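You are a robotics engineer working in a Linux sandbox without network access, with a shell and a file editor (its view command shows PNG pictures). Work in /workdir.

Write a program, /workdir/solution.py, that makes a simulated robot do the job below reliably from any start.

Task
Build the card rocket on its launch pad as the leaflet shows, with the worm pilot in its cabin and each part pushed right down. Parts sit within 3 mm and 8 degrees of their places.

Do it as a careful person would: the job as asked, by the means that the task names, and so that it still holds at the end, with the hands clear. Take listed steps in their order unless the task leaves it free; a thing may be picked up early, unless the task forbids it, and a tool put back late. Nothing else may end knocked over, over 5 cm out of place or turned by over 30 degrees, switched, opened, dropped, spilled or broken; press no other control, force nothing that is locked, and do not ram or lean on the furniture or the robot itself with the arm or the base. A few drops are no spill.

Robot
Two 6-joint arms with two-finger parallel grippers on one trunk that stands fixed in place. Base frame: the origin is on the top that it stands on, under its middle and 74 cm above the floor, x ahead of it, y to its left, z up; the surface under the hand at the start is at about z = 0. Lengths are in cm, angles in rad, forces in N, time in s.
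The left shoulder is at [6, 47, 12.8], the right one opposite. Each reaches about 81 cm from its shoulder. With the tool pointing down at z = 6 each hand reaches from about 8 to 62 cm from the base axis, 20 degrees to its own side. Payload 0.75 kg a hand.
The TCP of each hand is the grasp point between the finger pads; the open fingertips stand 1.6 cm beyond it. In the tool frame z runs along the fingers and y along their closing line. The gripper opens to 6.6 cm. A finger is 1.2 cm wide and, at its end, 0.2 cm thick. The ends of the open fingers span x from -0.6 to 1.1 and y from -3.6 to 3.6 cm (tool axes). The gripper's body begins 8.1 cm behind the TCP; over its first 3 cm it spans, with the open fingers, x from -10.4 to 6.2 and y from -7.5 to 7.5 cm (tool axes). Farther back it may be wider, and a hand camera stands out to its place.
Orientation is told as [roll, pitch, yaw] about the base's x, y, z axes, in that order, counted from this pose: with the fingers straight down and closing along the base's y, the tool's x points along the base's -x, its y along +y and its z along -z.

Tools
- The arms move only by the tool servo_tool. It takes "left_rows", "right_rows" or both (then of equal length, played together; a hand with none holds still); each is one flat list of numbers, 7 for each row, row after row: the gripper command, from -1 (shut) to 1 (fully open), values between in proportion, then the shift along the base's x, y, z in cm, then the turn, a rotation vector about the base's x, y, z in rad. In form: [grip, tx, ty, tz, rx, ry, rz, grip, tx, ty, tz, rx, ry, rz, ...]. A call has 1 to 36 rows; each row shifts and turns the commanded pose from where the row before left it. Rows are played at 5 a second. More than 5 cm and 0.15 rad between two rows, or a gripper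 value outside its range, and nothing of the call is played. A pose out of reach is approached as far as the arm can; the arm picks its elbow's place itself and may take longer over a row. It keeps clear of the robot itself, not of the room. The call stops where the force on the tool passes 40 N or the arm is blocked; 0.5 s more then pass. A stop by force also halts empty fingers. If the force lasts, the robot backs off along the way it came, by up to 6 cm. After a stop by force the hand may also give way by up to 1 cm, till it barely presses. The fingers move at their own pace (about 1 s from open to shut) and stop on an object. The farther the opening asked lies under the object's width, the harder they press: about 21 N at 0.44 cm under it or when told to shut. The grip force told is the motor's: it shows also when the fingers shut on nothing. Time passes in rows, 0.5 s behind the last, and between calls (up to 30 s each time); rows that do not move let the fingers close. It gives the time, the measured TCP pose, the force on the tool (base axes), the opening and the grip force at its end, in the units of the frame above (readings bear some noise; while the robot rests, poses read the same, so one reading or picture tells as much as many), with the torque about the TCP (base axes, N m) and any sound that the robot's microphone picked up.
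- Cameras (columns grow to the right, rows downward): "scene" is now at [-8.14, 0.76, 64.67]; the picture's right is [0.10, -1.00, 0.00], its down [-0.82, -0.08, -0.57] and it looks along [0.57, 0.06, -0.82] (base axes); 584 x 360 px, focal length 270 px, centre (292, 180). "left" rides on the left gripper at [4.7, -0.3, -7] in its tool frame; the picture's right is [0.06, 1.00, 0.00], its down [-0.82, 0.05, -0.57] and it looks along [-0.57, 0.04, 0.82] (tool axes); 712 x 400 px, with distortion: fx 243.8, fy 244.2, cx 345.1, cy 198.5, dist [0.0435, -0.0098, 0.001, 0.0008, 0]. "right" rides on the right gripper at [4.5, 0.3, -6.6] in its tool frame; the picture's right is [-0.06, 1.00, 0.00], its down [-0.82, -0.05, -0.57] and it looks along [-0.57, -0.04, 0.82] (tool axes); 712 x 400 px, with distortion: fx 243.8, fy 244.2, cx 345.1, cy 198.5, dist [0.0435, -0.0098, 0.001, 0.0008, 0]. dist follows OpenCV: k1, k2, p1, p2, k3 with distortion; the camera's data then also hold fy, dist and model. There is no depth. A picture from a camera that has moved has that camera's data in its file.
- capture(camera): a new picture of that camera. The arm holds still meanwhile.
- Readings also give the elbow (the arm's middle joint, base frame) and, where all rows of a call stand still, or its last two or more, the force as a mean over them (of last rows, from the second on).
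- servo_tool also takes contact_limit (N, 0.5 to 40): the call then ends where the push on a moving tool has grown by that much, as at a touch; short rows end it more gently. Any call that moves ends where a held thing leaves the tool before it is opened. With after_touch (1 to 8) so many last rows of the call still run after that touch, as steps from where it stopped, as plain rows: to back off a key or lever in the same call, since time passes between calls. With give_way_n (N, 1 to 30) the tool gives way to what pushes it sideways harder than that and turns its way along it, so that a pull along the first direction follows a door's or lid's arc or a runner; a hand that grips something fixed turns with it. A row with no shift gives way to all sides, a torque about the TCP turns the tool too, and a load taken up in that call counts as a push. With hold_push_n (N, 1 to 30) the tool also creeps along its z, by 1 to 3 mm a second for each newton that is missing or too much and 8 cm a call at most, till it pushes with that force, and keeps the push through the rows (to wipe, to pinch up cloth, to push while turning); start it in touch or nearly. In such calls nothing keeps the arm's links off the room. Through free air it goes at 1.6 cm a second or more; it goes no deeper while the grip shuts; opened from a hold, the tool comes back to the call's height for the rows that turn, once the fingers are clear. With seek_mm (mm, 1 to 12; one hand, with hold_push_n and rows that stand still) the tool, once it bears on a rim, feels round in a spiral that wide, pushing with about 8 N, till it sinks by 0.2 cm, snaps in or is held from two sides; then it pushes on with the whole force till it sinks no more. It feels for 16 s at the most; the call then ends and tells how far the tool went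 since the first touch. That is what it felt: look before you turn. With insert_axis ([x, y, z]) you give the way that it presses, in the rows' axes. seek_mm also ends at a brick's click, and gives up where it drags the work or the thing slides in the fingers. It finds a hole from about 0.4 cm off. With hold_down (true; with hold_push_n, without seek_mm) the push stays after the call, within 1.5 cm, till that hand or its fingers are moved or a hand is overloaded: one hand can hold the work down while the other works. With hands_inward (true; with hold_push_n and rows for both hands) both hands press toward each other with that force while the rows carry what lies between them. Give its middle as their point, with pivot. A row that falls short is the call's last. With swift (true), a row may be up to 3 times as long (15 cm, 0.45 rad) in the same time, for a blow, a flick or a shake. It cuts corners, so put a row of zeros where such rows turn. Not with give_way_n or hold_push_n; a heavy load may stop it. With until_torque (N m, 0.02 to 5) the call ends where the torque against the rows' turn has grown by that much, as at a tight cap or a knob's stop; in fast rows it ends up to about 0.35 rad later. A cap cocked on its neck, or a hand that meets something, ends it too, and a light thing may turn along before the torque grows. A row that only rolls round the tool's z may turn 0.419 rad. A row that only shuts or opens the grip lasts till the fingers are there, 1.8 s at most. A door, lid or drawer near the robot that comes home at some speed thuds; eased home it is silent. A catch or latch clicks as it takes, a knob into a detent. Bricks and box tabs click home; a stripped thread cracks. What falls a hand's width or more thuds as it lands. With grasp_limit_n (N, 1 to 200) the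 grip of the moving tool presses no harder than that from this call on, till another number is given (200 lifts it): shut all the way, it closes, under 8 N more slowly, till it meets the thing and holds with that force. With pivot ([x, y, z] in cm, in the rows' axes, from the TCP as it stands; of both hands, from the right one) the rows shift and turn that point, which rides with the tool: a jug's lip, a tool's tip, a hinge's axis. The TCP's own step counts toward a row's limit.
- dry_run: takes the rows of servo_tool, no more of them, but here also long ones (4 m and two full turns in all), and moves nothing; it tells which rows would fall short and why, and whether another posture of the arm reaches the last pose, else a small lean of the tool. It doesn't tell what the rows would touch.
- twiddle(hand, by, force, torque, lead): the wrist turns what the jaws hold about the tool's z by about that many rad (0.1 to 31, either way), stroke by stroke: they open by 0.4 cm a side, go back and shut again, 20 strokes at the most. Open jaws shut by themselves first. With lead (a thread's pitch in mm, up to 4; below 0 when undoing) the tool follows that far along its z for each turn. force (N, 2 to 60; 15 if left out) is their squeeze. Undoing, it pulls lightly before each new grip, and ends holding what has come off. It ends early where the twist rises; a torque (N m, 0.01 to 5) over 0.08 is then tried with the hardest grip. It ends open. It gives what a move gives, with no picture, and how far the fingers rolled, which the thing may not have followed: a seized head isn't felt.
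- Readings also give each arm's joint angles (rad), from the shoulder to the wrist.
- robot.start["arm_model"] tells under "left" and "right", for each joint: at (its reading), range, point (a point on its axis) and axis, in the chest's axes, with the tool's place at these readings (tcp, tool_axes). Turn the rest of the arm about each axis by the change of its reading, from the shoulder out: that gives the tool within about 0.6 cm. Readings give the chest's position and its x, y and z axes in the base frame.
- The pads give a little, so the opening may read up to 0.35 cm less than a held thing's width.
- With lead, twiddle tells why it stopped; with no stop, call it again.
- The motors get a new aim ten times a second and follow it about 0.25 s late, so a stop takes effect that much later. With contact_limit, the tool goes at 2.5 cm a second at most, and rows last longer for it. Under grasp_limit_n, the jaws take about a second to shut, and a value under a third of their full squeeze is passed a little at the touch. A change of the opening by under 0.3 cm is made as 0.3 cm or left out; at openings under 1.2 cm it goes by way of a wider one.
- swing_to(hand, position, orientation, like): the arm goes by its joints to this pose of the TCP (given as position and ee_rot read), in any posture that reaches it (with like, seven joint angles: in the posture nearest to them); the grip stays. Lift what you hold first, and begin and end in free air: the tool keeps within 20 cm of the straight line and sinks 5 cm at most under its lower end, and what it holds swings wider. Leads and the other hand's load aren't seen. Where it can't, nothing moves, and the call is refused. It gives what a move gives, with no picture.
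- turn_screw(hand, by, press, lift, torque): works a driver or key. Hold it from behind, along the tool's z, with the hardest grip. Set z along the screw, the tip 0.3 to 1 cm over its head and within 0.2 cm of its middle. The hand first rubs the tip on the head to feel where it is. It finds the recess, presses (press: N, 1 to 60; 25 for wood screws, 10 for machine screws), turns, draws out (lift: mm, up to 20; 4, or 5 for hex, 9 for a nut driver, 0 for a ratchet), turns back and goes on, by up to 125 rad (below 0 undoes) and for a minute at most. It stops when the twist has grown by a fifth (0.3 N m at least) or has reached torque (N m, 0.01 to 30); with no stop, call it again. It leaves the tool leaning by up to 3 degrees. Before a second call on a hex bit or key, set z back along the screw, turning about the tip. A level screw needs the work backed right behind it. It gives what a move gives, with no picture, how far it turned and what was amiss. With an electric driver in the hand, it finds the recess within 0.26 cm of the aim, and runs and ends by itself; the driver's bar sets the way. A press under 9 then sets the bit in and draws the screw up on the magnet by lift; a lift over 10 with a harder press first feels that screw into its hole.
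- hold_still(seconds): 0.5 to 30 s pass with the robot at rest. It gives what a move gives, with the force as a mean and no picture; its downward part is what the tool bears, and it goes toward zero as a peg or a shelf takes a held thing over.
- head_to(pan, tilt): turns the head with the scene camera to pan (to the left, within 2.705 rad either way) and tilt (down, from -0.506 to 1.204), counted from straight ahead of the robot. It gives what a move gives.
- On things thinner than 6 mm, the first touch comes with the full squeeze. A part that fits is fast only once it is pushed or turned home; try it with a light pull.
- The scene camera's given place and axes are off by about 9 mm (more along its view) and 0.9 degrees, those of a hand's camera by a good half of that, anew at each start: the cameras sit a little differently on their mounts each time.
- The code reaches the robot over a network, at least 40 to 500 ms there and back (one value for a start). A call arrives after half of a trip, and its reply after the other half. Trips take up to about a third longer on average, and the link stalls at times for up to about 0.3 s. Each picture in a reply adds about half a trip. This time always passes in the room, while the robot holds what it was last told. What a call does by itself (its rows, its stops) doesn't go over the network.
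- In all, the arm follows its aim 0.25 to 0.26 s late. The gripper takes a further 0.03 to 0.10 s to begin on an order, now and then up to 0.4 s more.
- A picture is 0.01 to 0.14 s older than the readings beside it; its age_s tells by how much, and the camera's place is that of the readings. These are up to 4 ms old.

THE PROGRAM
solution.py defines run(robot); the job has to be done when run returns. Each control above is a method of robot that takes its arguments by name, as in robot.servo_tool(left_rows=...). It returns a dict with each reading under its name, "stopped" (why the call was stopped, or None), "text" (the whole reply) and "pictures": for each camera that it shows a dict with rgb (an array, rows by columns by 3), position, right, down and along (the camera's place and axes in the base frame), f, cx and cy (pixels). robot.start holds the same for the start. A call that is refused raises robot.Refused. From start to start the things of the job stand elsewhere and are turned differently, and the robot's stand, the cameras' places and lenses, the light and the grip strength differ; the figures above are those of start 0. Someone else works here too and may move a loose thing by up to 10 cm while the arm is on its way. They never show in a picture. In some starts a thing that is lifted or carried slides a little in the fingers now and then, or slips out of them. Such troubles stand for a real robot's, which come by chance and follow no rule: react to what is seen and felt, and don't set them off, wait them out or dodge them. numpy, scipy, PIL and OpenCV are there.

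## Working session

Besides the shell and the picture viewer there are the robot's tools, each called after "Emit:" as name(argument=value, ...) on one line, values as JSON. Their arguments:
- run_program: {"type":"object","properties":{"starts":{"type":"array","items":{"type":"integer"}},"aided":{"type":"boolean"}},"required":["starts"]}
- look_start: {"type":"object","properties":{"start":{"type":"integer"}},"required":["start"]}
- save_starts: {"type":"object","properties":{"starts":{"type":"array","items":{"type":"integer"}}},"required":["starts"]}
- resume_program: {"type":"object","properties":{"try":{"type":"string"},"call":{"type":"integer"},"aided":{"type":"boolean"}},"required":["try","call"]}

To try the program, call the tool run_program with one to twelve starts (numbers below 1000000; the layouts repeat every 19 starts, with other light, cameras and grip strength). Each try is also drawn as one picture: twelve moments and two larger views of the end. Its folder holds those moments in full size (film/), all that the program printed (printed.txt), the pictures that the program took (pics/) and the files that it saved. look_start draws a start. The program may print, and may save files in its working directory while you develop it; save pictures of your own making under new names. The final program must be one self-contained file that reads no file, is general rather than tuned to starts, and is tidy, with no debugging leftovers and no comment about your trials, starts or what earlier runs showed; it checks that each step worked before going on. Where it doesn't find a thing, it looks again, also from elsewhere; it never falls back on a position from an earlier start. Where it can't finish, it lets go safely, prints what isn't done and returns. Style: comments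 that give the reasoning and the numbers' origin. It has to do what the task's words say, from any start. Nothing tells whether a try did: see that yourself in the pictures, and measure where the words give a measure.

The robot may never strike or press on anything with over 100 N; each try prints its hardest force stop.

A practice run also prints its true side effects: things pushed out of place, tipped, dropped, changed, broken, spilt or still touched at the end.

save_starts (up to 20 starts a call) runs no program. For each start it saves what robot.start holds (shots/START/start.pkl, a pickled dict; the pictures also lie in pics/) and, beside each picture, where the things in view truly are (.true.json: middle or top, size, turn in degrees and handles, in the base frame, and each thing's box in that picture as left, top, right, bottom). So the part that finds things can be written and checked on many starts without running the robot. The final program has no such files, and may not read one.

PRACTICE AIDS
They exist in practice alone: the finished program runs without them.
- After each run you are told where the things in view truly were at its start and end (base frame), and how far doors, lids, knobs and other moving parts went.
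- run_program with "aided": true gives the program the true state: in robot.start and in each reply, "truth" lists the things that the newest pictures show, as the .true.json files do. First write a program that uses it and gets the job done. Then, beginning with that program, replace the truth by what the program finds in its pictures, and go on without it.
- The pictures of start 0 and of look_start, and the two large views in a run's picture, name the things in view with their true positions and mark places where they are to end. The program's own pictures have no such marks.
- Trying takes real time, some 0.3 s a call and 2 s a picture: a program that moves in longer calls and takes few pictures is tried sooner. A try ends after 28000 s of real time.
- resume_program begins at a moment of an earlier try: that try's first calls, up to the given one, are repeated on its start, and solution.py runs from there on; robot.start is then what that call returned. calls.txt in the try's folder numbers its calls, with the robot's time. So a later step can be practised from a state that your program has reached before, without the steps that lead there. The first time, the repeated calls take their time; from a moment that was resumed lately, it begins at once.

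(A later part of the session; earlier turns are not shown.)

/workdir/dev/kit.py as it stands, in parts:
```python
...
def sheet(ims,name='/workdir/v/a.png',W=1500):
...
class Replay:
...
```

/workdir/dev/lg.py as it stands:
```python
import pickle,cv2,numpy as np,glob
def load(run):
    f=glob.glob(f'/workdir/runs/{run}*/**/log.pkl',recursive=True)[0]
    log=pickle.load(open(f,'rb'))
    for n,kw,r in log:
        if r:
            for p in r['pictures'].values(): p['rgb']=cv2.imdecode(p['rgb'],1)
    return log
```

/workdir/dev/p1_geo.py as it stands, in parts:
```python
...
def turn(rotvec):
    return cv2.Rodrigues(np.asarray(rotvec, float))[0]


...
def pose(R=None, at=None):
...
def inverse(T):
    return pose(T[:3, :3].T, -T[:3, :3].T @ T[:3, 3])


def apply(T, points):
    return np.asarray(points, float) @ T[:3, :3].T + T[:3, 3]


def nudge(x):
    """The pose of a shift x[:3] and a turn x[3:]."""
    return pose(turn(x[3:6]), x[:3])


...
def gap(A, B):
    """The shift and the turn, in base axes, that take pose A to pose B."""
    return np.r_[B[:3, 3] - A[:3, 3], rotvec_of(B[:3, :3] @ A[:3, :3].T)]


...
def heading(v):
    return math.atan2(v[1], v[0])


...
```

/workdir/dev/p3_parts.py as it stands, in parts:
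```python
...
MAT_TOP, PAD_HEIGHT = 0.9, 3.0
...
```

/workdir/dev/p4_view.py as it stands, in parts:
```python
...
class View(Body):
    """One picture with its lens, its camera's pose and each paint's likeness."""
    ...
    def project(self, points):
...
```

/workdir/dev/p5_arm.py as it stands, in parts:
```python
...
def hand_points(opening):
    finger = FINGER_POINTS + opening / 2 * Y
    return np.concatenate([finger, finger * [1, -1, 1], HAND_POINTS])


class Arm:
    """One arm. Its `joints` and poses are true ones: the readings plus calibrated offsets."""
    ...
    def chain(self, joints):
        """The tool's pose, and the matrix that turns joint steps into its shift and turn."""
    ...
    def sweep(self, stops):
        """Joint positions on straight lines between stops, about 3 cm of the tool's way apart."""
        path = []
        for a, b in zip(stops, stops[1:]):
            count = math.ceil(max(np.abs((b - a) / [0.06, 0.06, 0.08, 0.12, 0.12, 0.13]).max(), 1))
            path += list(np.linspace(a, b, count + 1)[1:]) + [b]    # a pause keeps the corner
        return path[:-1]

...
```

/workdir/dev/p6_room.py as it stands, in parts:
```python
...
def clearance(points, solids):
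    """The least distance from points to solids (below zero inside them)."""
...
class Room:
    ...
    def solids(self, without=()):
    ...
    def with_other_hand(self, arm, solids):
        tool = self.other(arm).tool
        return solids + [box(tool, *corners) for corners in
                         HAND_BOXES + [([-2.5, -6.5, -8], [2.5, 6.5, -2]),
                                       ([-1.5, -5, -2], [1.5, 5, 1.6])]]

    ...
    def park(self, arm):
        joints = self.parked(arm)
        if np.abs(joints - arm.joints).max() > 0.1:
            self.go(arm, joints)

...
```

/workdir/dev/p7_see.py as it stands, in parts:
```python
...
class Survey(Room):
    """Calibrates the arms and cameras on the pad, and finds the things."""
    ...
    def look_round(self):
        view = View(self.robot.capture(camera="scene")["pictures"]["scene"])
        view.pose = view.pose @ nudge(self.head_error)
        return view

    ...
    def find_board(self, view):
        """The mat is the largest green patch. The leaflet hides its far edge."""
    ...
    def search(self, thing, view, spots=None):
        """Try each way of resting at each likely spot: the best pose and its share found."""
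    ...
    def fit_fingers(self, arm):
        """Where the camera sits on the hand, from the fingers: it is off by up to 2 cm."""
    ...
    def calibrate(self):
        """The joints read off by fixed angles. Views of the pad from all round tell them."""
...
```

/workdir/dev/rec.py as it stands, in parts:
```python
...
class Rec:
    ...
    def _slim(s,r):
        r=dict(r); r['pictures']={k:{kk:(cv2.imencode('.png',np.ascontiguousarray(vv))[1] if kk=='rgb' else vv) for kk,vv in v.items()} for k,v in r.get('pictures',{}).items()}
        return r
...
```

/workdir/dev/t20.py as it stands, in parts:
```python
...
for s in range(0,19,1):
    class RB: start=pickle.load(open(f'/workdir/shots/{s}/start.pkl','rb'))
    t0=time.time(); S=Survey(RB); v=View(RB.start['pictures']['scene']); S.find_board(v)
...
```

Emit:
run_program(starts=[0,3,8,10,16,17], aided=true)

```text
start 0: the program ran to its end; ended at 183 s after 81 calls; force stops 0; side effects: none; picture: runs/013_start0/film.png
truly, at the start (base frame, cm): launch pad middle [33.6, -0.2, 2.4], turned -89.0 degrees; fin card middle [20.0, 7.6, 3.6], turned -89.0 degrees; fin card middle [20.3, -8.4, 3.6], turned -89.0 degrees; slit tube middle [28.9, 25.3, 4.0], turned 72.0 degrees; cabin deck middle [43.2, -14.8, 2.7], turned -12.0 degrees; worm pilot middle [23.5, -16.3, 3.4], turned -116.0 degrees; cabin tube middle [37.4, 16.4, 4.1], turned 19.0 degrees; nose cone middle [32.4, -21.4, 4.2], turned -157.0 degrees; rocket project board middle [41.1, -0.1, 1.2], turned -89.0 degrees; rocket leaflet middle [57.0, 0.2, 14.2], turned -89.0 degrees
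truly, at the end (base frame, cm): launch pad middle [33.6, -0.2, 2.4], turned -89.0 degrees; fin card middle [20.0, 7.6, 3.6], turned -89.0 degrees; fin card middle [20.3, -8.4, 3.6], turned -89.0 degrees; slit tube middle [28.9, 25.3, 4.0], turned 72.0 degrees; cabin deck middle [43.2, -14.8, 2.7], turned -12.0 degrees; worm pilot middle [23.5, -16.3, 3.4], turned -116.0 degrees; cabin tube middle [37.4, 16.4, 4.1], turned 19.0 degrees; nose cone middle [32.4, -21.4, 4.2], turned -157.0 degrees; blue tape gun middle [31.3, 67.7, 2.9], turned 5.0 degrees; rocket project board middle [41.1, -0.1, 1.2], turned -89.0 degrees
truly, parts that move: brown carton right wall turns from 90 (shut) to 0 (open) degrees: 2 at the start, 2 to 2 on the way, 2 at the end; brown carton right top flap turns from 90 (shut) to 0 (open) degrees: -0 at the start, -0 to -0 on the way, -0 at the end; brown carton right bottom flap turns from 90 (shut) to 0 (open) degrees: -0 at the start, -0 to -0 on the way, -0 at the end; brown carton back wall turns from 90 (shut) to 0 (open) degrees: 178 at the start, 178 to 178 on the way, 178 at the end; brown carton back top flap turns from 90 (shut) to 0 (open) degrees: 0 at the start, 0 to 0 on the way, 0 at the end; brown carton back bottom flap turns from 90 (shut) to 0 (open) degrees: 0 at the start, 0 to 0 on the way, 0 at the end

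start 3: the program ran to its end; ended at 100 s after 55 calls; force stops 0; side effects: none; picture: runs/013_start3/film.png
truly, at the start (base frame, cm): launch pad middle [29.8, -9.0, 2.4], turned -93.0 degrees; fin card middle [16.7, -0.4, 3.6], turned -93.0 degrees; fin card middle [16.0, -16.4, 3.6], turned -93.0 degrees; slit tube middle [33.9, 20.6, 2.4], turned 176.0 degrees; cabin deck middle [32.8, -29.4, 2.7], turned -179.0 degrees; worm pilot middle [18.9, -28.2, 3.4], turned -41.0 degrees; cabin tube middle [34.9, 5.9, 4.1], turned -115.0 degrees; nose cone middle [25.4, -31.3, 4.2], turned 33.0 degrees; rocket project board middle [37.3, -9.3, 1.2], turned -93.0 degrees; rocket leaflet middle [53.2, -10.0, 14.2], turned -93.0 degrees
truly, at the end (base frame, cm): launch pad middle [29.8, -9.0, 2.4], turned -93.0 degrees; fin card middle [16.7, -0.4, 3.6], turned -93.0 degrees; fin card middle [16.0, -16.4, 3.6], turned -93.0 degrees; slit tube middle [33.9, 20.6, 2.4], turned 176.0 degrees; cabin deck middle [32.8, -29.4, 2.7], turned -179.0 degrees; worm pilot middle [18.9, -28.2, 3.4], turned -41.0 degrees; cabin tube middle [34.9, 5.9, 4.1], turned -115.0 degrees; nose cone middle [25.4, -31.3, 4.2], turned 33.0 degrees; rocket project board middle [37.3, -9.3, 1.2], turned -93.0 degrees; blue tape gun middle [26.3, 62.7, 2.9], turned 5.0 degrees; rocket leaflet middle [53.2, -10.0, 14.2], turned -93.0 degrees

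start 8: the program ran to its end; ended at 26 s after 11 calls; force stops 0; side effects: none; picture: runs/013_start8/film.png
truly, at the start (base frame, cm): launch pad middle [26.0, -1.2, 2.4], turned -92.0 degrees; fin card middle [12.8, 7.3, 3.6], turned -92.0 degrees; fin card middle [12.3, -8.7, 3.6], turned -92.0 degrees; slit tube middle [31.8, 13.7, 4.5], turned 74.0 degrees; cabin deck middle [34.0, -19.7, 2.7], turned 102.0 degrees; worm pilot middle [16.7, -26.4, 1.1], turned -11.0 degrees; cabin tube middle [26.4, 24.0, 3.7], turned 51.0 degrees; nose cone middle [17.2, -16.5, 4.2], turned -153.0 degrees; rocket project board middle [33.5, -1.4, 1.2], turned -92.0 degrees; rocket leaflet middle [49.4, -2.0, 14.2], turned -92.0 degrees
truly, at the end (base frame, cm): launch pad middle [26.0, -1.2, 2.4], turned -92.0 degrees; fin card middle [12.8, 7.3, 3.6], turned -92.0 degrees; fin card middle [12.3, -8.7, 3.6], turned -92.0 degrees; slit tube middle [31.8, 13.7, 4.5], turned 74.0 degrees; cabin deck middle [34.0, -19.7, 2.7], turned 102.0 degrees; worm pilot middle [16.7, -26.4, 1.1], turned -11.0 degrees; cabin tube middle [26.4, 24.0, 3.7], turned 51.0 degrees; nose cone middle [17.2, -16.5, 4.2], turned -153.0 degrees; rocket project board middle [33.5, -1.4, 1.2], turned -92.0 degrees; rocket leaflet middle [49.4, -2.0, 14.2], turned -92.0 degrees

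start 10: the program ran to its end; ended at 119 s after 64 calls; force stops 0; side effects: none; picture: runs/013_start10/film.png
truly, at the start (base frame, cm): launch pad middle [28.7, -2.5, 2.4], turned -90.0 degrees; fin card middle [15.2, 5.5, 3.6], turned -90.0 degrees; fin card middle [15.2, -10.5, 3.6], turned -90.0 degrees; slit tube middle [27.9, 18.5, 4.5], turned 114.0 degrees; cabin deck middle [37.3, -21.9, 2.7], turned 165.0 degrees; worm pilot middle [19.6, -26.7, 2.5], turned 102.0 degrees; cabin tube middle [19.4, 16.7, 4.1], turned -58.0 degrees; nose cone middle [2.7, -16.4, 2.0], turned 72.0 degrees; rocket leaflet middle [52.1, -2.5, 14.2], turned -90.0 degrees; rocket project board middle [36.2, -2.5, 1.2], turned -90.0 degrees
truly, at the end (base frame, cm): launch pad middle [28.7, -2.5, 2.4], turned -90.0 degrees; fin card middle [15.2, 5.5, 3.6], turned -90.0 degrees; fin card middle [15.2, -10.5, 3.6], turned -90.0 degrees; slit tube middle [24.2, 10.1, 4.5], turned 113.0 degrees; cabin deck middle [37.3, -21.9, 2.7], turned 165.0 degrees; worm pilot middle [19.6, -26.7, 2.5], turned 102.0 degrees; cabin tube middle [19.4, 16.7, 4.1], turned -58.0 degrees; nose cone middle [2.7, -16.4, 2.0], turned 72.0 degrees; rocket project board middle [36.2, -2.5, 1.2], turned -90.0 degrees; blue tape gun middle [21.3, 67.7, 2.9], turned 5.0 degrees; rocket leaflet middle [52.1, -2.5, 14.2], turned -90.0 degrees

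start 16: the program ran to its end; ended at 22 s after 11 calls; force stops 0; side effects: none; picture: runs/013_start16/film.png
truly, at the start (base frame, cm): launch pad middle [27.7, -6.2, 2.4], turned 138.0 degrees; fin card middle [13.8, 2.5, 3.6], turned -88.0 degrees; fin card middle [14.4, -13.5, 3.6], turned -88.0 degrees; slit tube middle [30.9, 12.1, 4.5], turned 167.0 degrees; cabin deck middle [36.0, -26.3, 2.7], turned -125.0 degrees; worm pilot middle [18.4, -24.5, 3.4], turned 172.0 degrees; cabin tube middle [27.4, 24.2, 3.2], turned -50.0 degrees; nose cone middle [27.4, -24.5, 4.2], turned 4.0 degrees; rocket leaflet middle [50.9, -4.2, 14.2], turned -88.0 degrees; rocket project board middle [35.1, -4.8, 1.2], turned -88.0 degrees
truly, at the end (base frame, cm): launch pad middle [27.7, -6.2, 2.4], turned 138.0 degrees; fin card middle [13.8, 2.5, 3.6], turned -88.0 degrees; fin card middle [14.4, -13.5, 3.6], turned -88.0 degrees; slit tube middle [30.9, 12.1, 4.5], turned 167.0 degrees; cabin deck middle [36.0, -26.3, 2.7], turned -125.0 degrees; worm pilot middle [18.4, -24.5, 3.4], turned 172.0 degrees; cabin tube middle [27.4, 24.2, 3.2], turned -50.0 degrees; nose cone middle [27.4, -24.5, 4.2], turned 4.0 degrees; rocket project board middle [35.1, -4.8, 1.2], turned -88.0 degrees; rocket leaflet middle [50.9, -4.2, 14.2], turned -88.0 degrees

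start 17: the program ran to its end; ended at 162 s after 81 calls; force stops 0; side effects: none; picture: runs/013_start17/film.png
truly, at the start (base frame, cm): launch pad middle [34.9, 3.4, 2.4], turned 117.0 degrees; fin card middle [20.5, 9.0, 3.6], turned -92.0 degrees; fin card middle [19.9, -7.0, 3.6], turned -92.0 degrees; slit tube middle [32.3, 26.2, 4.0], turned -55.0 degrees; cabin deck middle [18.9, -19.1, 2.7], turned 128.0 degrees; worm pilot middle [30.8, -13.1, 3.4], turned 159.0 degrees; cabin tube middle [40.5, 18.8, 4.1], turned 29.0 degrees; nose cone middle [28.3, -24.3, 3.7], turned -84.0 degrees; rocket project board middle [41.2, 0.3, 1.2], turned -92.0 degrees; rocket leaflet middle [57.1, -0.3, 14.2], turned -92.0 degrees
truly, at the end (base frame, cm): launch pad middle [34.9, 3.4, 2.4], turned 117.0 degrees; fin card middle [20.5, 9.0, 3.6], turned -92.0 degrees; fin card middle [19.9, -7.0, 3.6], turned -92.0 degrees; slit tube middle [32.3, 26.2, 4.0], turned -55.0 degrees; cabin deck middle [18.9, -19.1, 2.7], turned 128.0 degrees; worm pilot middle [30.8, -13.1, 3.4], turned 159.0 degrees; cabin tube middle [40.5, 18.8, 4.1], turned 29.0 degrees; nose cone middle [22.0, -29.1, 3.3], turned -13.0 degrees; blue tape gun middle [26.4, 67.7, 2.9], turned 5.0 degrees; rocket project board middle [41.2, 0.3, 1.2], turned -92.0 degrees
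truly, parts that move: brown carton right wall turns from 90 (shut) to 0 (open) degrees: 2 at the start, 2 to 2 on the way, 2 at the end; brown carton right top flap turns from 90 (shut) to 0 (open) degrees: -0 at the start, -0 to -0 on the way, -0 at the end; brown carton right bottom flap turns from 90 (shut) to 0 (open) degrees: -0 at the start, -0 to -0 on the way, -0 at the end; brown carton back wall turns from 90 (shut) to 0 (open) degrees: 178 at the start, 178 to 178 on the way, 178 at the end; brown carton back top flap turns from 90 (shut) to 0 (open) degrees: 0 at the start, 0 to 0 on the way, 0 at the end; brown carton back bottom flap turns from 90 (shut) to 0 (open) degrees: 0 at the start, 0 to 0 on the way, 0 at the end
```

```bash
cd /workdir/runs; for s in 0 3 8 10 16 17; do echo == $s; cat 013_start$s/out.txt 2>/dev/null || find 013_start$s -name out.txt | xargs cat; done | cut -c1-230
```

```text
== 0
[4] board [42.391 -0.371  0.   ] 0.254
[4] pad [34.919 -0.429  0.967] 1.0
[4] red fin card 0.909 [21.625  7.59   3.223]
[4] orange fin card 0.93 [21.499 -8.458  3.403]
[4] slit tube 0.89 [30.301 24.937  4.281]
[4] cabin deck 0.913 [ 43.913 -14.716   3.218]
[4] worm pilot 0.792 [ 24.342 -16.122   3.596]
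[4] cabin tube 0.944 [50.125 17.114  3.271]
[4] nose cone 1.0 [ 33.413 -21.511   4.228]
[4] fingers left 0.96 [-0.013  0.209  0.181 -0.006  0.004  0.001]
[4] fingers right 0.974 [ 0.16   0.318 -1.603  0.003  0.004  0.002]
[9] trail [ 3.564 16.442  5.456  4.548  2.033  2.186]
[10] sight left 0.991 338 [-0.974 -0.434  0.57  -0.025  0.01   0.063]
[12] sight left 0.997 337 [-0.339 -0.108 -0.169 -0.028 -0.005 -0.015]
[14] sight left 0.913 219 [-0.097 -0.017  0.069 -0.001  0.004 -0.004]
[16] sight left 0.962 339 [-0.047 -0.014  0.014  0.002  0.002 -0.   ]
[18] sight left 0.991 335 [-0.029 -0.079 -0.066  0.002  0.007 -0.001]
[20] sight left 0.929 424 [ 0.05  -0.069 -0.043 -0.001  0.003 -0.   ]
[22] sight left 0.959 193 [ 0.055  0.011 -0.033 -0.001  0.001  0.002]
[28] trail [ 1.    17.343  2.461  7.343  1.487  1.   ]
[29] sight right 0.969 295 [ 0.291  0.676  0.524  0.    -0.034  0.055]
[31] sight right 0.995 374 [ 0.021  0.051 -0.076 -0.001  0.002 -0.002]
[33] sight right 0.936 219 [ 0.019 -0.14  -0.052 -0.003 -0.004 -0.004]
[35] sight right 0.974 349 [ 0.009 -0.016  0.032 -0.001 -0.    -0.001]
[37] sight right 0.984 320 [ 0.062  0.003  0.071 -0.004  0.004 -0.001]
[39] sight right 0.9 430 [ 0.011  0.026 -0.028 -0.001 -0.001 -0.001]
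[41] sight right 0.96 253 [-0.087  0.03   0.1    0.002  0.004  0.001]
[42] calib 14 [0.047 0.057 0.072 0.005 0.006 0.002] [0.025 0.024 0.037 0.002 0.002 0.001]
[42] left [-0.028  0.443 -0.268 -0.109  1.251 -3.104] [ 0.012  0.202  0.182 -0.007  0.001  0.   ]
[42] right [-0.356  0.076  0.175  0.62   0.894  2.92 ] [ 0.182  0.306 -1.6    0.002  0.002  0.002]
[42] pad [33.402 -0.201  0.9  ] {'name': 'launch pad', 'centre': [33.6, -0.2, 2.4], 'size': [15.0, 15.0, 3.0], 'yaw': -89.0, 'tilt': 0, 'foot_top_z': [0.9, 3.9]}
== 3
[4] board [37.407 -9.881  0.   ] -2.381
[4] pad [29.924 -9.322  0.798] 1.0
[4] red fin card 0.685 [17.034 -0.86   3.352]
[4] orange fin card 0.897 [ 16.29  -16.755   3.379]
[4] slit tube 0.962 [33.979 20.145  1.913]
[4] cabin deck 0.771 [33.382  5.407  3.445]
[4] worm pilot 0.846 [ 18.999 -28.345   3.511]
[4] cabin tube 0.941 [34.09   5.438  4.926]
[4] nose cone 1.0 [ 25.533 -31.459   4.248]
[4] fingers left 0.94 [-0.07   0.557 -0.612  0.001  0.011  0.008]
[4] fingers right 0.985 [ 0.095 -0.336  0.538  0.001 -0.004  0.005]
[9] trail [ 2.383 18.931  7.04   4.974  6.046  1.   ]
[10] sight left 0.985 339 [-1.395 -0.157  0.731 -0.021  0.028 -0.021]
[12] sight left 0.981 212 [ 1.112  0.803 -0.34   0.008  0.013  0.026]
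[14] sight left 0.997 331 [ 0.081  0.005 -0.036  0.003  0.001  0.002]
[16] sight left 0.988 404 [ 0.047 -0.051 -0.044 -0.005  0.002 -0.004]
[18] sight left 0.977 173 [-0.029  0.119  0.051 -0.002 -0.001  0.001]
[24] trail [ 1.537 16.334  3.931  4.289  1.432  1.   ]
[25] sight right 0.833 317 [ 0.455  0.399  0.982  0.013 -0.061  0.009]
[27] sight right 0.849 352 [-0.157 -0.347 -1.18  -0.011 -0.026 -0.013]
[29] sight right 0.99 197 [ 0.06  -0.43  -0.254 -0.005  0.003 -0.005]
[31] sight right 0.878 361 [ 0.088 -0.104 -0.021 -0.004  0.004 -0.001]
[33] sight right 0.991 343 [ 0.004  0.076  0.063 -0.008 -0.004 -0.003]
[35] sight right 0.895 420 [-0.01   0.112  0.04   0.    -0.002  0.001]
[37] sight right 0.977 256 [-0.15   0.077  0.231  0.003  0.002  0.003]
[38] calib 12 [0.097 0.109 0.16  0.01  0.007 0.004] [0.037 0.07  0.055 0.003 0.003 0.002]
[38] left [ 1.287  0.286  0.294 -3.049  0.197  1.896] [-0.111  0.551 -0.608  0.     0.015  0.009]
[38] right [-1.005  0.232 -0.241  2.27   2.642  0.553] [ 0.097 -0.345  0.556  0.    -0.004  0.005]
[38] pad [29.155 -8.839  0.9  ] {'name': 'launch pad', 'centre': [29.8, -9.0, 2.4], 'size': [15.0, 15.0, 3.0], 'yaw': -93.0, 'tilt': 0, 'foot_top_z': [0.9, 3.9]}
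[56] Traceback (most recent call last):
  File "solution.py", line 1176, in run
    S.go(arm,q); arm.look()
    ~~~~^^^^^^^
  File "solution.py", line 940, in go
    arm.follow(path)
    ~~~~~~~~~~^^^^^^
  File "solution.py", line 803, in follow
    self.play(commands)
    ~~~~~~~~~^^^^^^^^^^
  File "solution.py", line 791, in play
    raise Trouble(f"the {self.side} arm stopped: {reply['stopped'] or 'out of reach'}")
<run_path>.Trouble: the right arm stopped: stopped in row 14 (right hand): the arm was blocked (upper arm on something outside); the commanded pose is now the measured one

== 8
[4] board [32.648 -1.441  0.   ] -1.235
[4] pad [25.119 -1.081  1.536] 0.991
[4] red fin card 0.865 [12.162  7.344  3.354]
[4] orange fin card 0.843 [11.78  -8.851  3.372]
[4] slit tube 0.831 [30.46  13.83   5.422]
[4] cabin deck 0.919 [ 33.674 -19.757   3.021]
[4] worm pilot 0.963 [ 16.356 -26.835   1.215]
[4] cabin tube 0.95 [ 40.24  -19.1     3.544]
[4] nose cone 1.0 [ 16.173 -16.844   4.665]
[4] fingers left 0.986 [ 0.034  0.006 -0.558 -0.002  0.009  0.002]
[4] fingers right 0.98 [-0.038  0.429  0.293  0.004 -0.006 -0.002]
[9] trail [ 2.202 17.083  4.767  2.233  1.902  5.398]
[10] sight left 0.991 329 [ 0.592 -0.65  -0.181 -0.009 -0.007 -0.033]
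[12] sight left 0.997 346 [ 0.18   0.246 -0.179  0.013  0.02  -0.006]
[12] Traceback (most recent call last):
  File "solution.py", line 1168, in run
    S.calibrate(); LOG('pad',S.pad.pose[:3,3],robot.truth['launch pad'])
    ~~~~~~~~~~~^^
  File "solution.py", line 1119, in calibrate
    self.go(arm, joints)
    ~~~~~~~^^^^^^^^^^^^^
  File "solution.py", line 939, in go
    raise Trouble(f"no free way for the {arm.side} arm")
<run_path>.Trouble: no free way for the left arm

== 10
[4] board [36.167 -0.98   0.   ] 0.26
[4] pad [28.687 -1.03   1.16 ] 1.0
[4] red fin card 0.86 [15.39   7.062  3.385]
[4] orange fin card 0.957 [15.385 -9.27   3.36 ]
[4] slit tube 0.862 [27.97  20.002  4.412]
[4] cabin deck 0.778 [ 43.041 -44.551   2.277]
[4] worm pilot 1.0 [ 19.201 -24.859   2.656]
[4] cabin tube 0.688 [ 45.568 -11.307   3.515]
[4] nose cone 1.0 [  2.783 -15.147   1.715]
[4] fingers left 0.95 [-0.365  0.166  0.139 -0.007  0.008 -0.   ]
[4] fingers right 0.996 [ 0.443  0.004 -0.219 -0.004 -0.006 -0.011]
[9] trail [ 2.125 16.047  7.834  4.418  3.765  1.747]
[10] sight left 0.997 331 [-1.025 -2.294  0.306 -0.05   0.07   0.07 ]
[12] sight left 0.979 337 [ 0.024  0.468 -1.034 -0.027  0.039 -0.018]
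[14] sight left 0.986 216 [ 0.097  0.234 -0.075  0.001  0.009  0.002]
[16] sight left 0.955 337 [ 0.012 -0.041 -0.006  0.002  0.003  0.002]
[18] sight left 0.98 342 [-0.084 -0.06   0.08   0.003  0.003 -0.003]
[20] sight left 0.99 417 [ 0.036 -0.077 -0.08   0.002 -0.01   0.   ]
[22] sight left 0.979 187 [ 0.018  0.066  0.217 -0.001  0.003  0.002]
[28] trail [ 3.39  15.323  7.18   2.255  5.741  2.349]
[29] sight right 0.976 331 [-1.925 -1.769 -0.409 -0.005  0.067 -0.067]
[31] sight right 0.991 339 [ 0.179 -0.182 -0.254  0.032  0.021  0.012]
[33] sight right 0.991 219 [ 0.09  -0.21   0.014 -0.001  0.012  0.001]
[35] sight right 0.916 392 [ 0.056 -0.023  0.021 -0.003  0.007  0.   ]
[37] sight right 0.988 340 [-0.124 -0.078 -0.03  -0.004  0.002  0.001]
[39] sight right 0.924 421 [-0.025  0.026 -0.008 -0.     0.002  0.002]
[41] sight right 0.964 251 [-0.099  0.055  0.218  0.005  0.003  0.004]
[42] calib 14 [0.064 0.107 0.195 0.004 0.011 0.003] [0.032 0.049 0.074 0.002 0.005 0.002]
[42] left [ 1.065  0.413 -0.454 -3.593  1.032 -2.806] [-0.364  0.168  0.149 -0.007  0.008 -0.   ]
[42] right [ 2.028  0.258  0.194 -3.053 -2.725 -1.045] [ 0.492 -0.005 -0.2   -0.004 -0.011 -0.011]
[42] pad [28.601 -2.175  0.9  ] {'name': 'launch pad', 'centre': [28.7, -2.5, 2.4], 'size': [15.0, 15.0, 3.0], 'yaw': -90.0, 'tilt': 0, 'foot_top_z': [0.9, 3.9]}
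[65] Traceback (most recent call last):
  File "solution.py", line 1176, in run
    S.go(arm,q); arm.look()
    ~~~~^^^^^^^
  File "solution.py", line 940, in go
    arm.follow(path)
    ~~~~~~~~~~^^^^^^
  File "solution.py", line 803, in follow
    self.play(commands)
    ~~~~~~~~~^^^^^^^^^^
  File "solution.py", line 791, in play
    raise Trouble(f"the {self.side} arm stopped: {reply['stopped'] or 'out of reach'}")
<run_path>.Trouble: the right arm stopped: stopped in row 7 (right hand): the arm was blocked (upper arm on something outside); the commanded pose is now the measured one

== 16
[4] board [34.132 -4.669  0.   ] 2.315
[4] pad [26.669 -6.092  1.015] 0.859
[4] red fin card 0.639 [13.159  2.543  3.326]
[4] orange fin card 0.919 [ 13.686 -13.546   3.346]
[4] slit tube 0.72 [29.901 12.23   4.659]
[4] cabin deck 0.95 [ 34.569 -25.861   3.399]
[4] worm pilot 0.767 [ 17.495 -24.401   3.409]
[4] cabin tube 0.885 [ 42.171 -21.301   3.462]
[4] nose cone 0.977 [ 26.454 -24.272   4.294]
[4] fingers left 0.974 [ 0.067  0.121  0.328  0.005  0.007 -0.005]
[4] fingers right 0.968 [-0.078  0.355  0.088  0.006 -0.011 -0.005]
[9] trail [ 1.094 17.051  5.435  5.849  2.05   1.   ]
[10] sight left 0.935 339 [ 1.616 -0.725  0.147 -0.006 -0.026  0.011]
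[12] sight left 0.912 376 [-0.4   -0.483  0.286 -0.026 -0.032 -0.   ]
[12] Traceback (most recent call last):
  File "solution.py", line 1168, in run
    S.calibrate(); LOG('pad',S.pad.pose[:3,3],robot.truth['launch pad'])
    ~~~~~~~~~~~^^
  File "solution.py", line 1119, in calibrate
    self.go(arm, joints)
    ~~~~~~~^^^^^^^^^^^^^
  File "solution.py", line 939, in go
    raise Trouble(f"no free way for the {arm.side} arm")
<run_path>.Trouble: no free way for the left arm

== 17
[4] board [41.446  3.517  0.   ] -0.677
[4] pad [35.073  6.257  0.693] 0.894
[4] red fin card 0.944 [20.846 11.484  3.254]
[4] orange fin card 0.966 [20.41  -4.317  3.315]
[4] slit tube 0.951 [32.344 29.156  3.629]
[4] cabin deck 0.837 [ 19.355 -16.412   3.015]
[4] worm pilot 0.917 [ 30.954 -10.108   3.405]
[4] cabin tube 0.941 [40.965 22.02   3.404]
[4] nose cone 0.95 [ 28.991 -21.026   3.224]
[4] fingers left 0.987 [ 0.175  0.14  -0.535  0.005  0.012  0.   ]
[4] fingers right 0.973 [ 0.088  0.711 -1.731  0.004  0.004 -0.003]
[9] trail [ 1.354 17.008  6.392  4.838  1.87   1.108]
[10] sight left 0.926 271 [-1.068 -4.321  1.433 -0.1    0.069  0.082]
[12] sight left 0.994 342 [-0.674  0.458 -1.958 -0.055  0.051 -0.03 ]
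[14] sight left 1.0 243 [-0.048  0.143  0.04  -0.002  0.008 -0.001]
[16] sight left 0.908 262 [-0.076  0.007 -0.012  0.001  0.006 -0.001]
[18] sight left 0.994 360 [-0.092  0.005  0.01  -0.001  0.007 -0.004]
[20] sight left 0.987 397 [ 0.025 -0.062 -0.02   0.002  0.002 -0.002]
[22] sight left 0.929 198 [0.017 0.118 0.087 0.    0.008 0.002]
[28] trail [ 1.676 20.479  5.84   4.662  2.279  1.   ]
[29] sight right 0.966 298 [ 0.434 -1.014 -0.004 -0.015 -0.052 -0.044]
[31] sight right 0.838 314 [-0.027 -0.393 -1.004 -0.008 -0.045 -0.027]
[33] sight right 0.919 234 [ 0.146 -0.181 -0.016 -0.005 -0.002 -0.002]
[35] sight right 0.991 335 [ 0.171 -0.03  -0.022 -0.004 -0.004 -0.003]
[37] sight right 0.972 318 [ 0.004 -0.022 -0.137 -0.004 -0.012  0.001]
[39] sight right 0.908 457 [-0.039  0.056 -0.054 -0.003 -0.007 -0.003]
[41] sight right 0.985 199 [-0.18   0.015  0.108 -0.005 -0.002  0.002]
[42] calib 14 [0.146 0.09  0.105 0.006 0.01  0.003] [0.067 0.042 0.046 0.003 0.004 0.002]
[42] left [ 1.484  0.586 -0.209 -4.779  1.344 -4.467] [ 0.17   0.134 -0.514  0.006  0.013  0.001]
[42] right [-0.853  0.242 -0.961  3.257  1.818 -1.546] [ 0.014  0.697 -1.727  0.003  0.01  -0.002]
[42] pad [34.484  3.817  0.9  ] {'name': 'launch pad', 'centre': [34.9, 3.4, 2.4], 'size': [15.0, 15.0, 3.0], 'yaw': 117.0, 'tilt': 0, 'foot_top_z': [0.9, 3.9]}
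```

View /workdir/runs/013_start10/film.png

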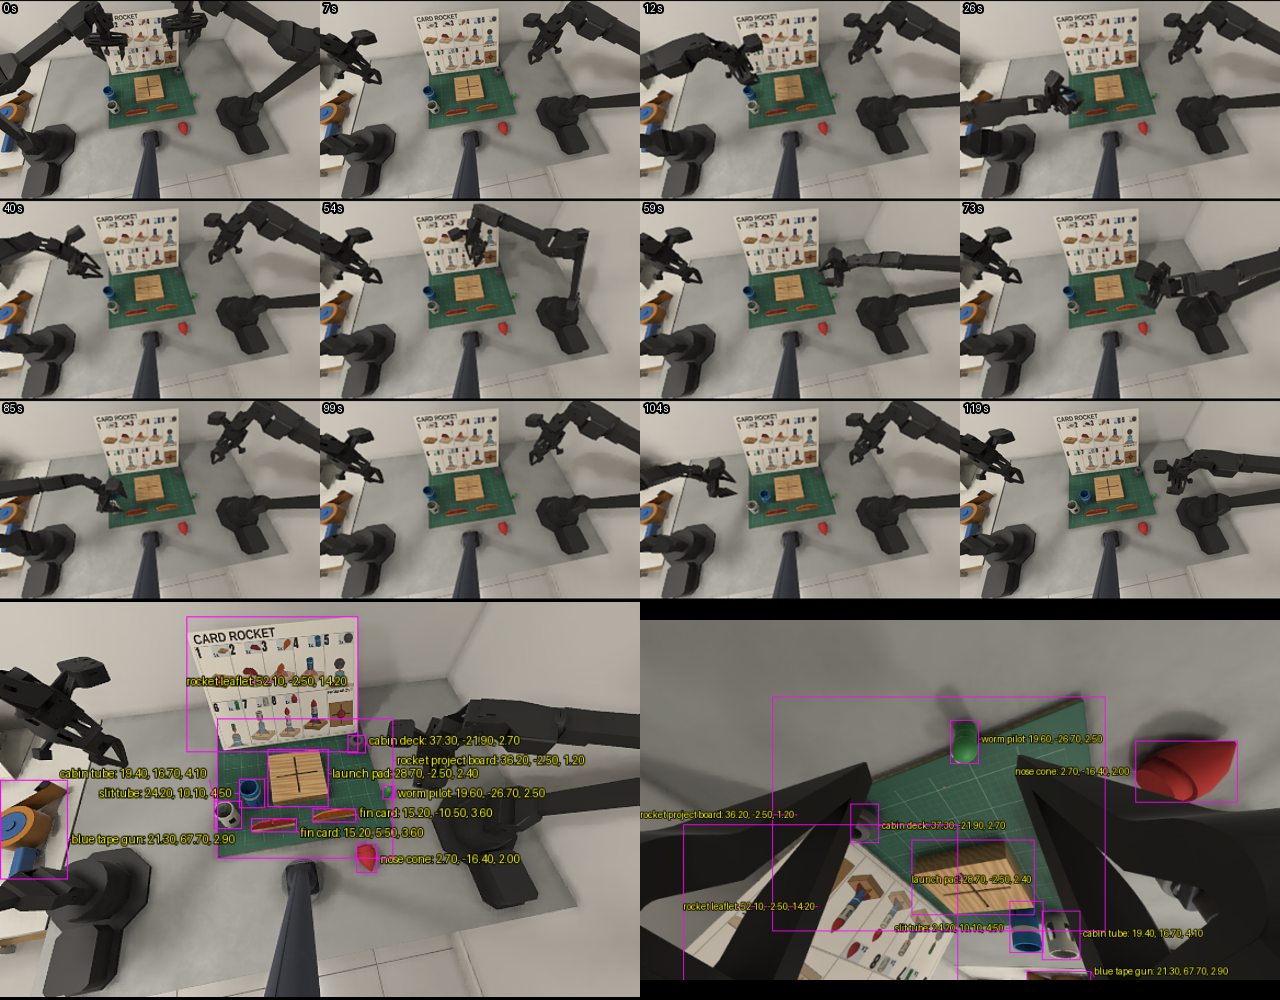

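```bash
cd /workdir/runs; ls 013_start10 013_start10/film; tail -5 013_start10/calls.txt | cut -c1-300; tail -3 013_start3/calls.txt | cut -c1-300; cd ../dev; cat > t30.py <<'E'
from kit import *
for run in ('013_start10','013_start3'):
    log=load(run)
    for n,kw,r in log[-3:]:
        print(n, r.get('stopped'), r.get('right_position'), r.get('right_joint angles'), r.get('right_elbow'), r.get('right_wrist_force'))
    print(log[-1][2]['text'][:600])
print(log[0][2]['arm_model']['right'])
E
python3 t30.py
```

```text
013_start10:
calls.txt
film
film.png
log.pkl
out.txt
pics
printed.txt
solution.py

013_start10/film:
00_0s.png
01_7s.png
02_12s.png
03_26s.png
04_40s.png
05_54s.png
06_59s.png
07_73s.png
08_85s.png
09_99s.png
10_104s.png
11_119s.png
60 113.1 s servo_tool
61 113.2 s capture
62 116.8 s servo_tool
63 116.9 s capture
64 118.8 s servo_tool
53 96.1 s servo_tool
54 96.2 s capture
55 99.6 s servo_tool
servo_tool None [19.46, -29.77, 16.91] [0.757, -0.506, 0.0, 2.257, 0.171, 1.321, -0.689] [-0.8, -53.39, 41.89] [0.0, 1.3, -4.3]
capture None None None None None
servo_tool stopped in row 7 (right hand): the arm was blocked (upper arm on something outside); the commanded pose is now the measured one [17.96, -30.89, 14.35] [0.96, -0.559, 0.0, 2.37, -0.03, 1.243, -0.138] [-0.2, -55.89, 41.4] [-1.6, -0.8, -3.8]
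time: 118.8
left_position: [25.92, 32.1, 24.45]
left_ee_rot: [-0.061, -0.127, -0.545]
left_wrist_force: [0.3, -0.6, 1.3]
left_torque: [0.06, -0.04, 0.0]
left_opening: 6.59
left_gripper_force: 0.1
left_joint angles: [0.599, -0.45, 0.0, 1.96, 0.054, 1.501, 0.049]
left_elbow: [-0.39, 51.3, 42.41]
right_position: [17.96, -30.89, 14.35]
right_ee_rot: [-0.04, -0.084, 1.108]
right_wrist_force: [-1.6, -0.8, -3.8]
right_torque: [0.11, -0.12, -0.01]
right_opening: 6.59
right_gripper_force: 0.1
right_joint angles: [0.96, -0.559, 0.0, 2.37, -0.03, 1.243, -0.138]
right_elbow: [-0.2, -55.89, 41.4]
right joi
servo_tool None [19.76, -30.83, 18.14] [0.791, -0.595, 0.0, 2.272, 0.082, 1.3, -0.723] [-2.41, -55.49, 40.98] [0.6, 1.5, -5.1]
capture None None None None None
servo_tool stopped in row 14 (right hand): the arm was blocked (upper arm on something outside); the commanded pose is now the measured one [16.17, -31.36, 13.7] [1.405, -0.738, 0.0, 2.55, -0.419, 1.159, 0.74] [3.41, -62.61, 39.01] [1.4, -0.1, -1.6]
time: 99.6
left_position: [26.04, 32.39, 24.95]
left_ee_rot: [-0.037, -0.131, -0.623]
left_wrist_force: [1.1, -1.1, 0.8]
left_torque: [0.02, -0.01, 0.03]
left_opening: 6.6
left_gripper_force: 0.0
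left_joint angles: [0.597, -0.45, 0.0, 1.944, 0.04, 1.52, -0.03]
left_elbow: [-0.39, 51.29, 42.4]
right_position: [16.17, -31.36, 13.7]
right_ee_rot: [-0.217, -0.375, 0.841]
right_wrist_force: [1.4, -0.1, -1.6]
right_torque: [-0.03, 0.05, -0.07]
right_opening: 6.6
right_gripper_force: 0.0
right_joint angles: [1.405, -0.738, 0.0, 2.55, -0.419, 1.159, 0.74]
right_elbow: [3.41, -62.61, 39.01]
right joint
{'at': [0.47159, -0.19635, 0.0, 1.46241, -0.00052, 1.88391, 0.47037], 'range': [[-3.05433, 3.05433], [-1.81514, 1.22173], [0.0, 0.0], [0.03491, 3.10669], [-3.05433, 3.05433], [-1.8326, 2.19911], [-3.05433, 3.05433]], 'point': [[6.0, -47.0, -4.8], [6.0, -47.0, 0.0], [6.0, -47.0, 0.0], [5.99, -47.01, 30.59], [22.98, -38.34, 36.59], [31.48, -34.0, 39.59], [31.41, -34.05, 29.12]], 'axis': [[0.0, 0.0, 1.0], [-0.4543, 0.8908, 0.0], [0.0, 0.0, 0.0], [-0.4543, 0.8908, 0.0], [0.8498, 0.4334, 0.3001], [-0.4542, 0.8909, -0.0006], [-0.0072, -0.0043, -1.0]], 'slides': [False, False, False, False, False, False, False], 'tcp': [31.34, -34.09, 19.62], 'tool_axes': [[-1.0, -0.0003, 0.0064], [-0.0004, 1.0, -0.0043], [-0.0064, -0.0043, -1.0]]}
```

```bash
cd /workdir/dev; cat > t31.py <<'E'
from kit import *
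ims=[]
for s in range(19):
    st=pickle.load(open(f'/workdir/shots/{s}/start.pkl','rb'))
    v=View(st['pictures']['scene'])
    # top-down rectification on z=0
    xs=np.arange(90,-20,-0.5); ys=np.arange(-20,-95,-0.5)
    g=np.stack(np.meshgrid(xs,ys,indexing='ij'),-1); g=np.dstack([g,np.zeros(g.shape[:2])])
    px=v.project(apply(inverse(v.pose),g)).astype(np.float32)
    im=cv2.remap(v.rgb,px,None,cv2.INTER_LINEAR)[...,::-1]
    im=np.clip((im-40)*1.6,0,255).astype(np.uint8).copy()
    for y in (-47,-60,-70): 
        c=int((-20-y)/0.5); im[::6,c]=(0,0,255)
    cv2.putText(im,str(s),(2,14),0,.5,(0,255,255),1)
    ims.append(im)
sheet(ims,W=1520)
E
python3 t31.py
```

```text
(no output)
```

View /workdir/v/a.png

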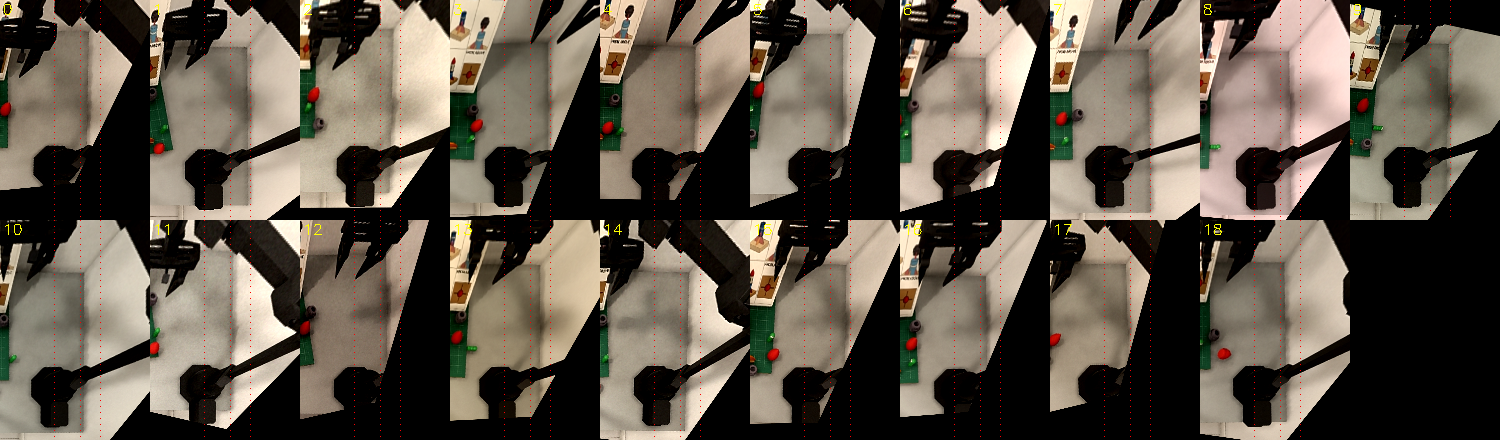

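```bash
cd /workdir/dev
cat > t32.py <<'E'
from kit import *
import kit
out={}
for s in (0,3,10,17):
    log=load(f'013_start{s}')
    kit.LOG=lambda *a:None
    r=Replay(log); S=Survey(r)
    got=[]
    sp=S.sight_pad
    def sight(arm):
        i=r.i
        x=sp(arm)
        if x: got.append((arm.side,x[1],x[2],arm.lag.copy(),i))
        return x
    S.sight_pad=sight
    for arm in S.arms: S.park(arm)
    v=S.look_round(); S.find_board(v); S.pad.pose,f=S.search(S.pad,v)
    for p in S.parts: p.pose,f=S.search(p,v)
    S.calibrate()
    out[s]=dict(got=got,off=[a.offsets for a in S.arms],me=[a.mount_error for a in S.arms],pad=S.pad.pose,mounts=[S.fit_fingers(a) for a in S.arms],start={k:v for k,v in log[0][2].items()})
    print(s,len(got))
pickle.dump(out,open('/tmp/sight.pkl','wb'))
E
time python3 t32.py
```

```text
0 14
3 12
10 14
17 14
real	0m34.242s
user	0m48.583s
sys	0m0.384s
```

```bash
cd /workdir/dev; cat > t33.py <<'E'
from kit import *
D=pickle.load(open('/tmp/sight.pkl','rb'))
class R0: pass
def grav(arm,q):
    # point masses: upper arm, forearm, wrist, hand
    R, shift, axes, points, frames = np.eye(3), np.zeros(3), [], [], []
    for axis, point, angle in zip(arm.axes, arm.points, q - arm.rest):
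        axes.append(R @ axis); points.append(R @ point + shift); R = R @ turn(axis * angle); shift = points[-1] - R @ point
    T=pose(R,shift)@arm.rest_tool
    ms=[(1,0.8,(points[1]+points[2])/2),(2,0.4,(points[2]+points[3])/2),(3,0.35,(points[3]+points[4])/2),(4,0.15,(points[4]+points[5])/2),(5,0.75,apply(T,[-0.5,0,-10]))]
    return np.array([sum(np.cross(p-points[j],-9.81*m*Z)@axes[j] for k,m,p in ms if k>=j) for j in range(6)])/100
for mode in ('const','grav','back','both','geom'):
  for s,d in D.items():
    r=R0(); r.start=d['start']; arms={k:Arm(r,k) for k in ('left','right')}
    G=[grav(arms[sd],q) for sd,q,_,_,_ in d['got']]
    yaw=heading(d['pad'][:,0])
    def misses(x):
        pad=pose(turn((yaw+x[2])*Z),[x[0],x[1],MAT_TOP]); out=[]
        for (sd,q,seen,lag,_),g in zip(d['got'],G):
            k=sd=='right'; v=x[3+12*k:15+12*k]; a=arms[sd]
            dq=v[:6].copy()
            if mode in('grav','both'): dq=dq+x[27:33]*g
            if mode in('back','both'): dq=dq+x[33:39]*np.sign(lag)
            M=a.given_mount@nudge(v[6:])
            if mode=='geom': M=nudge(x[39+6*k:45+6*k])@M
            out.append(gap(a.chain(q+dq)[0]@M@seen,pad))
        return np.array(out)
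    def res(x):
        return np.concatenate([(misses(x)/np.repeat([.07,.004],3)).ravel()]+[np.r_[x[3+12*k:9+12*k]/.04,.5*d['mounts'][k][1]@(x[9+12*k:15+12*k]-d['mounts'][k][0])] for k in (0,1)]+[x[27:33]/0.02,x[33:39]/0.01,x[39:]/np.tile(np.repeat([.3,.03],3),2)])
    x=np.r_[d['pad'][:2,3],0,d['off'][0],d['me'][0],d['off'][1],d['me'][1],np.zeros(24)]
    o=least_squares(res,x,x_scale='jac',max_nfev=20); x=o.x; m=misses(x)
    print(mode,s,round(o.cost,1),m.std(0)*[10,10,10,1000,1000,1000],x[:2],(x[27:33]*1000 if mode in('grav','both') else ''),(x[33:39]*1000 if mode in('back','both') else ''),x[39:] if mode=='geom' else '')
print(np.array(G))
E
time python3 t33.py
```

```text
const 0 11.7 [0.261 0.252 0.377 1.894 2.235 0.918] [33.4   -0.201]   
const 3 24.1 [0.383 0.686 0.52  2.79  2.798 1.872] [29.131 -8.85 ]   
const 10 31.9 [0.341 0.492 0.66  2.276 4.894 2.122] [28.579 -2.167]   
const 17 33.0 [0.649 0.422 0.463 3.382 3.917 1.835] [34.489  3.814]   
grav 0 10.6 [0.261 0.22  0.349 1.827 2.168 0.834] [33.493 -0.199] [ 0.    -0.313  0.43   1.023  1.461 -0.616]  
grav 3 23.3 [0.398 0.68  0.476 2.785 2.767 1.842] [29.142 -8.851] [ 0.    -0.097  0.463  3.271  1.294  0.92 ]  
grav 10 27.7 [0.379 0.477 0.518 2.197 4.67  1.872] [28.731 -2.164] [-0.    -0.52   2.343  2.476  0.299 -0.1  ]  
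grav 17 30.1 [0.549 0.541 0.404 2.737 3.637 1.978] [34.435  3.79 ] [ 0.    -0.057  0.032  6.007  2.754 -2.944]  
back 0 10.8 [0.267 0.186 0.366 1.789 2.254 0.849] [33.394 -0.196]  [-0.325  0.119  0.34   0.253  0.522  0.627] 
back 3 22.0 [0.272 0.59  0.504 3.024 3.029 1.476] [29.161 -8.905]  [-1.049 -0.455 -0.011  0.814 -0.096 -0.446] 
back 10 30.8 [0.313 0.502 0.637 2.315 4.797 2.046] [28.58  -2.171]  [-0.508 -0.225 -0.056 -0.552 -0.12   0.319] 
back 17 27.3 [0.487 0.368 0.536 2.645 3.721 1.336] [34.461  3.819]  [-0.317  0.328  0.586  1.463  1.207  2.058] 
both 0 10.1 [0.262 0.15  0.35  1.767 2.161 0.865] [33.478 -0.197] [ 0.    -0.296  0.564  0.658  0.525 -0.115] [-0.192  0.016  0.189  0.171  0.508  0.448] 
both 3 21.5 [0.276 0.601 0.471 3.025 2.935 1.417] [29.163 -8.896] [ 0.    -0.044 -0.115  2.297  2.588 -0.314] [-0.934 -0.399  0.255  0.663  0.188 -0.481] 
both 10 25.3 [0.346 0.429 0.447 2.049 4.464 1.85 ] [28.749 -2.157] [ 0.    -0.491  6.895  2.298 -0.745 -0.181] [-0.36  -1.087 -1.392 -0.526 -0.585 -0.054] 
both 17 25.3 [0.439 0.421 0.453 2.235 3.55  1.403] [34.419  3.797] [ 0.    -0.098  0.901  5.131 -0.001 -1.552] [-0.212  0.324  0.632  1.399  1.482  1.708] 
geom 0 6.8 [0.107 0.149 0.271 1.411 2.246 0.947] [33.281 -0.19 ]   [ 0.117 -0.089  0.061 -0.    -0.001  0.019  0.09   0.013  0.05   0.001 -0.001  0.019]
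geom 3 14.7 [0.405 0.349 0.397 2.438 2.488 2.03 ] [29.131 -8.813]   [ 0.041  0.019  0.054 -0.004  0.    -0.012  0.11   0.068  0.225 -0.     0.002  0.004]
geom 10 24.4 [0.373 0.324 0.474 2.385 4.529 2.071] [28.545 -2.149]   [ 0.075  0.031  0.154  0.001  0.003  0.018  0.032  0.149  0.119  0.006  0.001 -0.005]
geom 17 21.2 [0.516 0.229 0.351 1.824 3.394 2.016] [34.439  3.784]   [ 0.118  0.03   0.187 -0.003  0.002  0.027  0.163 -0.065  0.162 -0.006 -0.    -0.011]
[[ 0.     4.22   4.259 -0.008  0.369 -0.   ]
 [ 0.     8.212  3.873  0.336  0.003 -0.009]
 [ 0.     2.978  4.044  0.212  0.325  0.007]
 [ 0.     4.375  3.958  0.088  0.51  -0.003]
 [ 0.     8.402  3.839 -0.404 -0.01   0.011]
 [ 0.     7.755  4.02  -0.061  0.124  0.003]
 [ 0.     3.488  4.194 -0.47   0.205  0.014]
 [ 0.     6.247  4.258 -0.008  0.364  0.   ]
 [ 0.     8.725  3.923 -0.507  0.008  0.009]
 [ 0.     4.491  3.964 -0.176  0.321 -0.004]
 [ 0.     5.825  3.965 -0.074  0.523  0.006]
 [ 0.     8.849  3.899  0.564 -0.007 -0.008]
 [ 0.     8.258  4.134  0.035  0.241 -0.001]
 [ 0.     4.789  4.209  0.406  0.253 -0.011]]
real	0m9.961s
user	0m16.118s
sys	0m0.152s
```

```bash
cd /workdir/dev; cat > t34.py <<'E'
from kit import *
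import kit
for s in (8,16):
    log=load(f'013_start{s}')
    kit.LOG=lambda *a:None
    r=Replay(log); S=Survey(r)
    for arm in S.arms: S.park(arm)
    v=S.look_round(); S.find_board(v); S.pad.pose,f=S.search(S.pad,v)
    for p in S.parts: p.pose,f=S.search(p,v)
    rt=S.route
    def route(arm,goal):
        p=rt(arm,goal)
        if p is None:
            print('goal',goal,arm.chain(goal)[0][:3,3],'start',arm.joints)
            sol=S.with_other_hand(arm,S.solids())
            for q in arm.sweep([arm.joints,goal])[::3]:
                pts=apply(arm.chain(q)[0],hand_points(6.6)); c=[clearance(pts,[x]) for x in sol]
                print(arm.chain(q)[0][:3,3],np.argmin(c),round(min(c),2))
            print(len(sol))
        return p
    S.route=route
    try: S.calibrate()
    except Trouble as e: print(e)
E
time python3 t34.py
```

```text
goal [ 1.411 -0.337  2.414 -0.89   0.388  1.21 ] [17.51  12.631 15.426] start [ 1.475  0.567  0.963 -0.415  1.668  1.02 ]
[19.4   -1.566 18.201] 1 2.51
[20.956 -0.252 18.967] 1 1.34
[21.896  1.505 19.405] 1 2.21
[22.084  3.667 19.374] 1 5.15
[21.433  6.224 18.751] 1 6.05
[19.903  9.197 17.448] 1 8.29
[17.51  12.631 15.426] 3 8.78
20
no free way for the left arm
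goal [ 1.411 -0.185  2.277 -0.892  0.359  1.197] [17.847  7.99  15.34 ] start [ 1.52   0.702  0.77  -0.504  1.675  0.977]
[19.013 -5.74  17.633] 1 1.73
[20.764 -4.925 18.507] 1 0.87
[21.856 -3.508 19.014] 1 0.31
[22.167 -1.514 19.026] 1 2.33
[21.616  1.055 18.446] 1 4.29
[20.171  4.215 17.217] 1 5.53
[17.847  7.99  15.34 ] 1 7.4
20
no free way for the left arm
real	0m6.872s
user	0m8.127s
sys	0m0.176s
```

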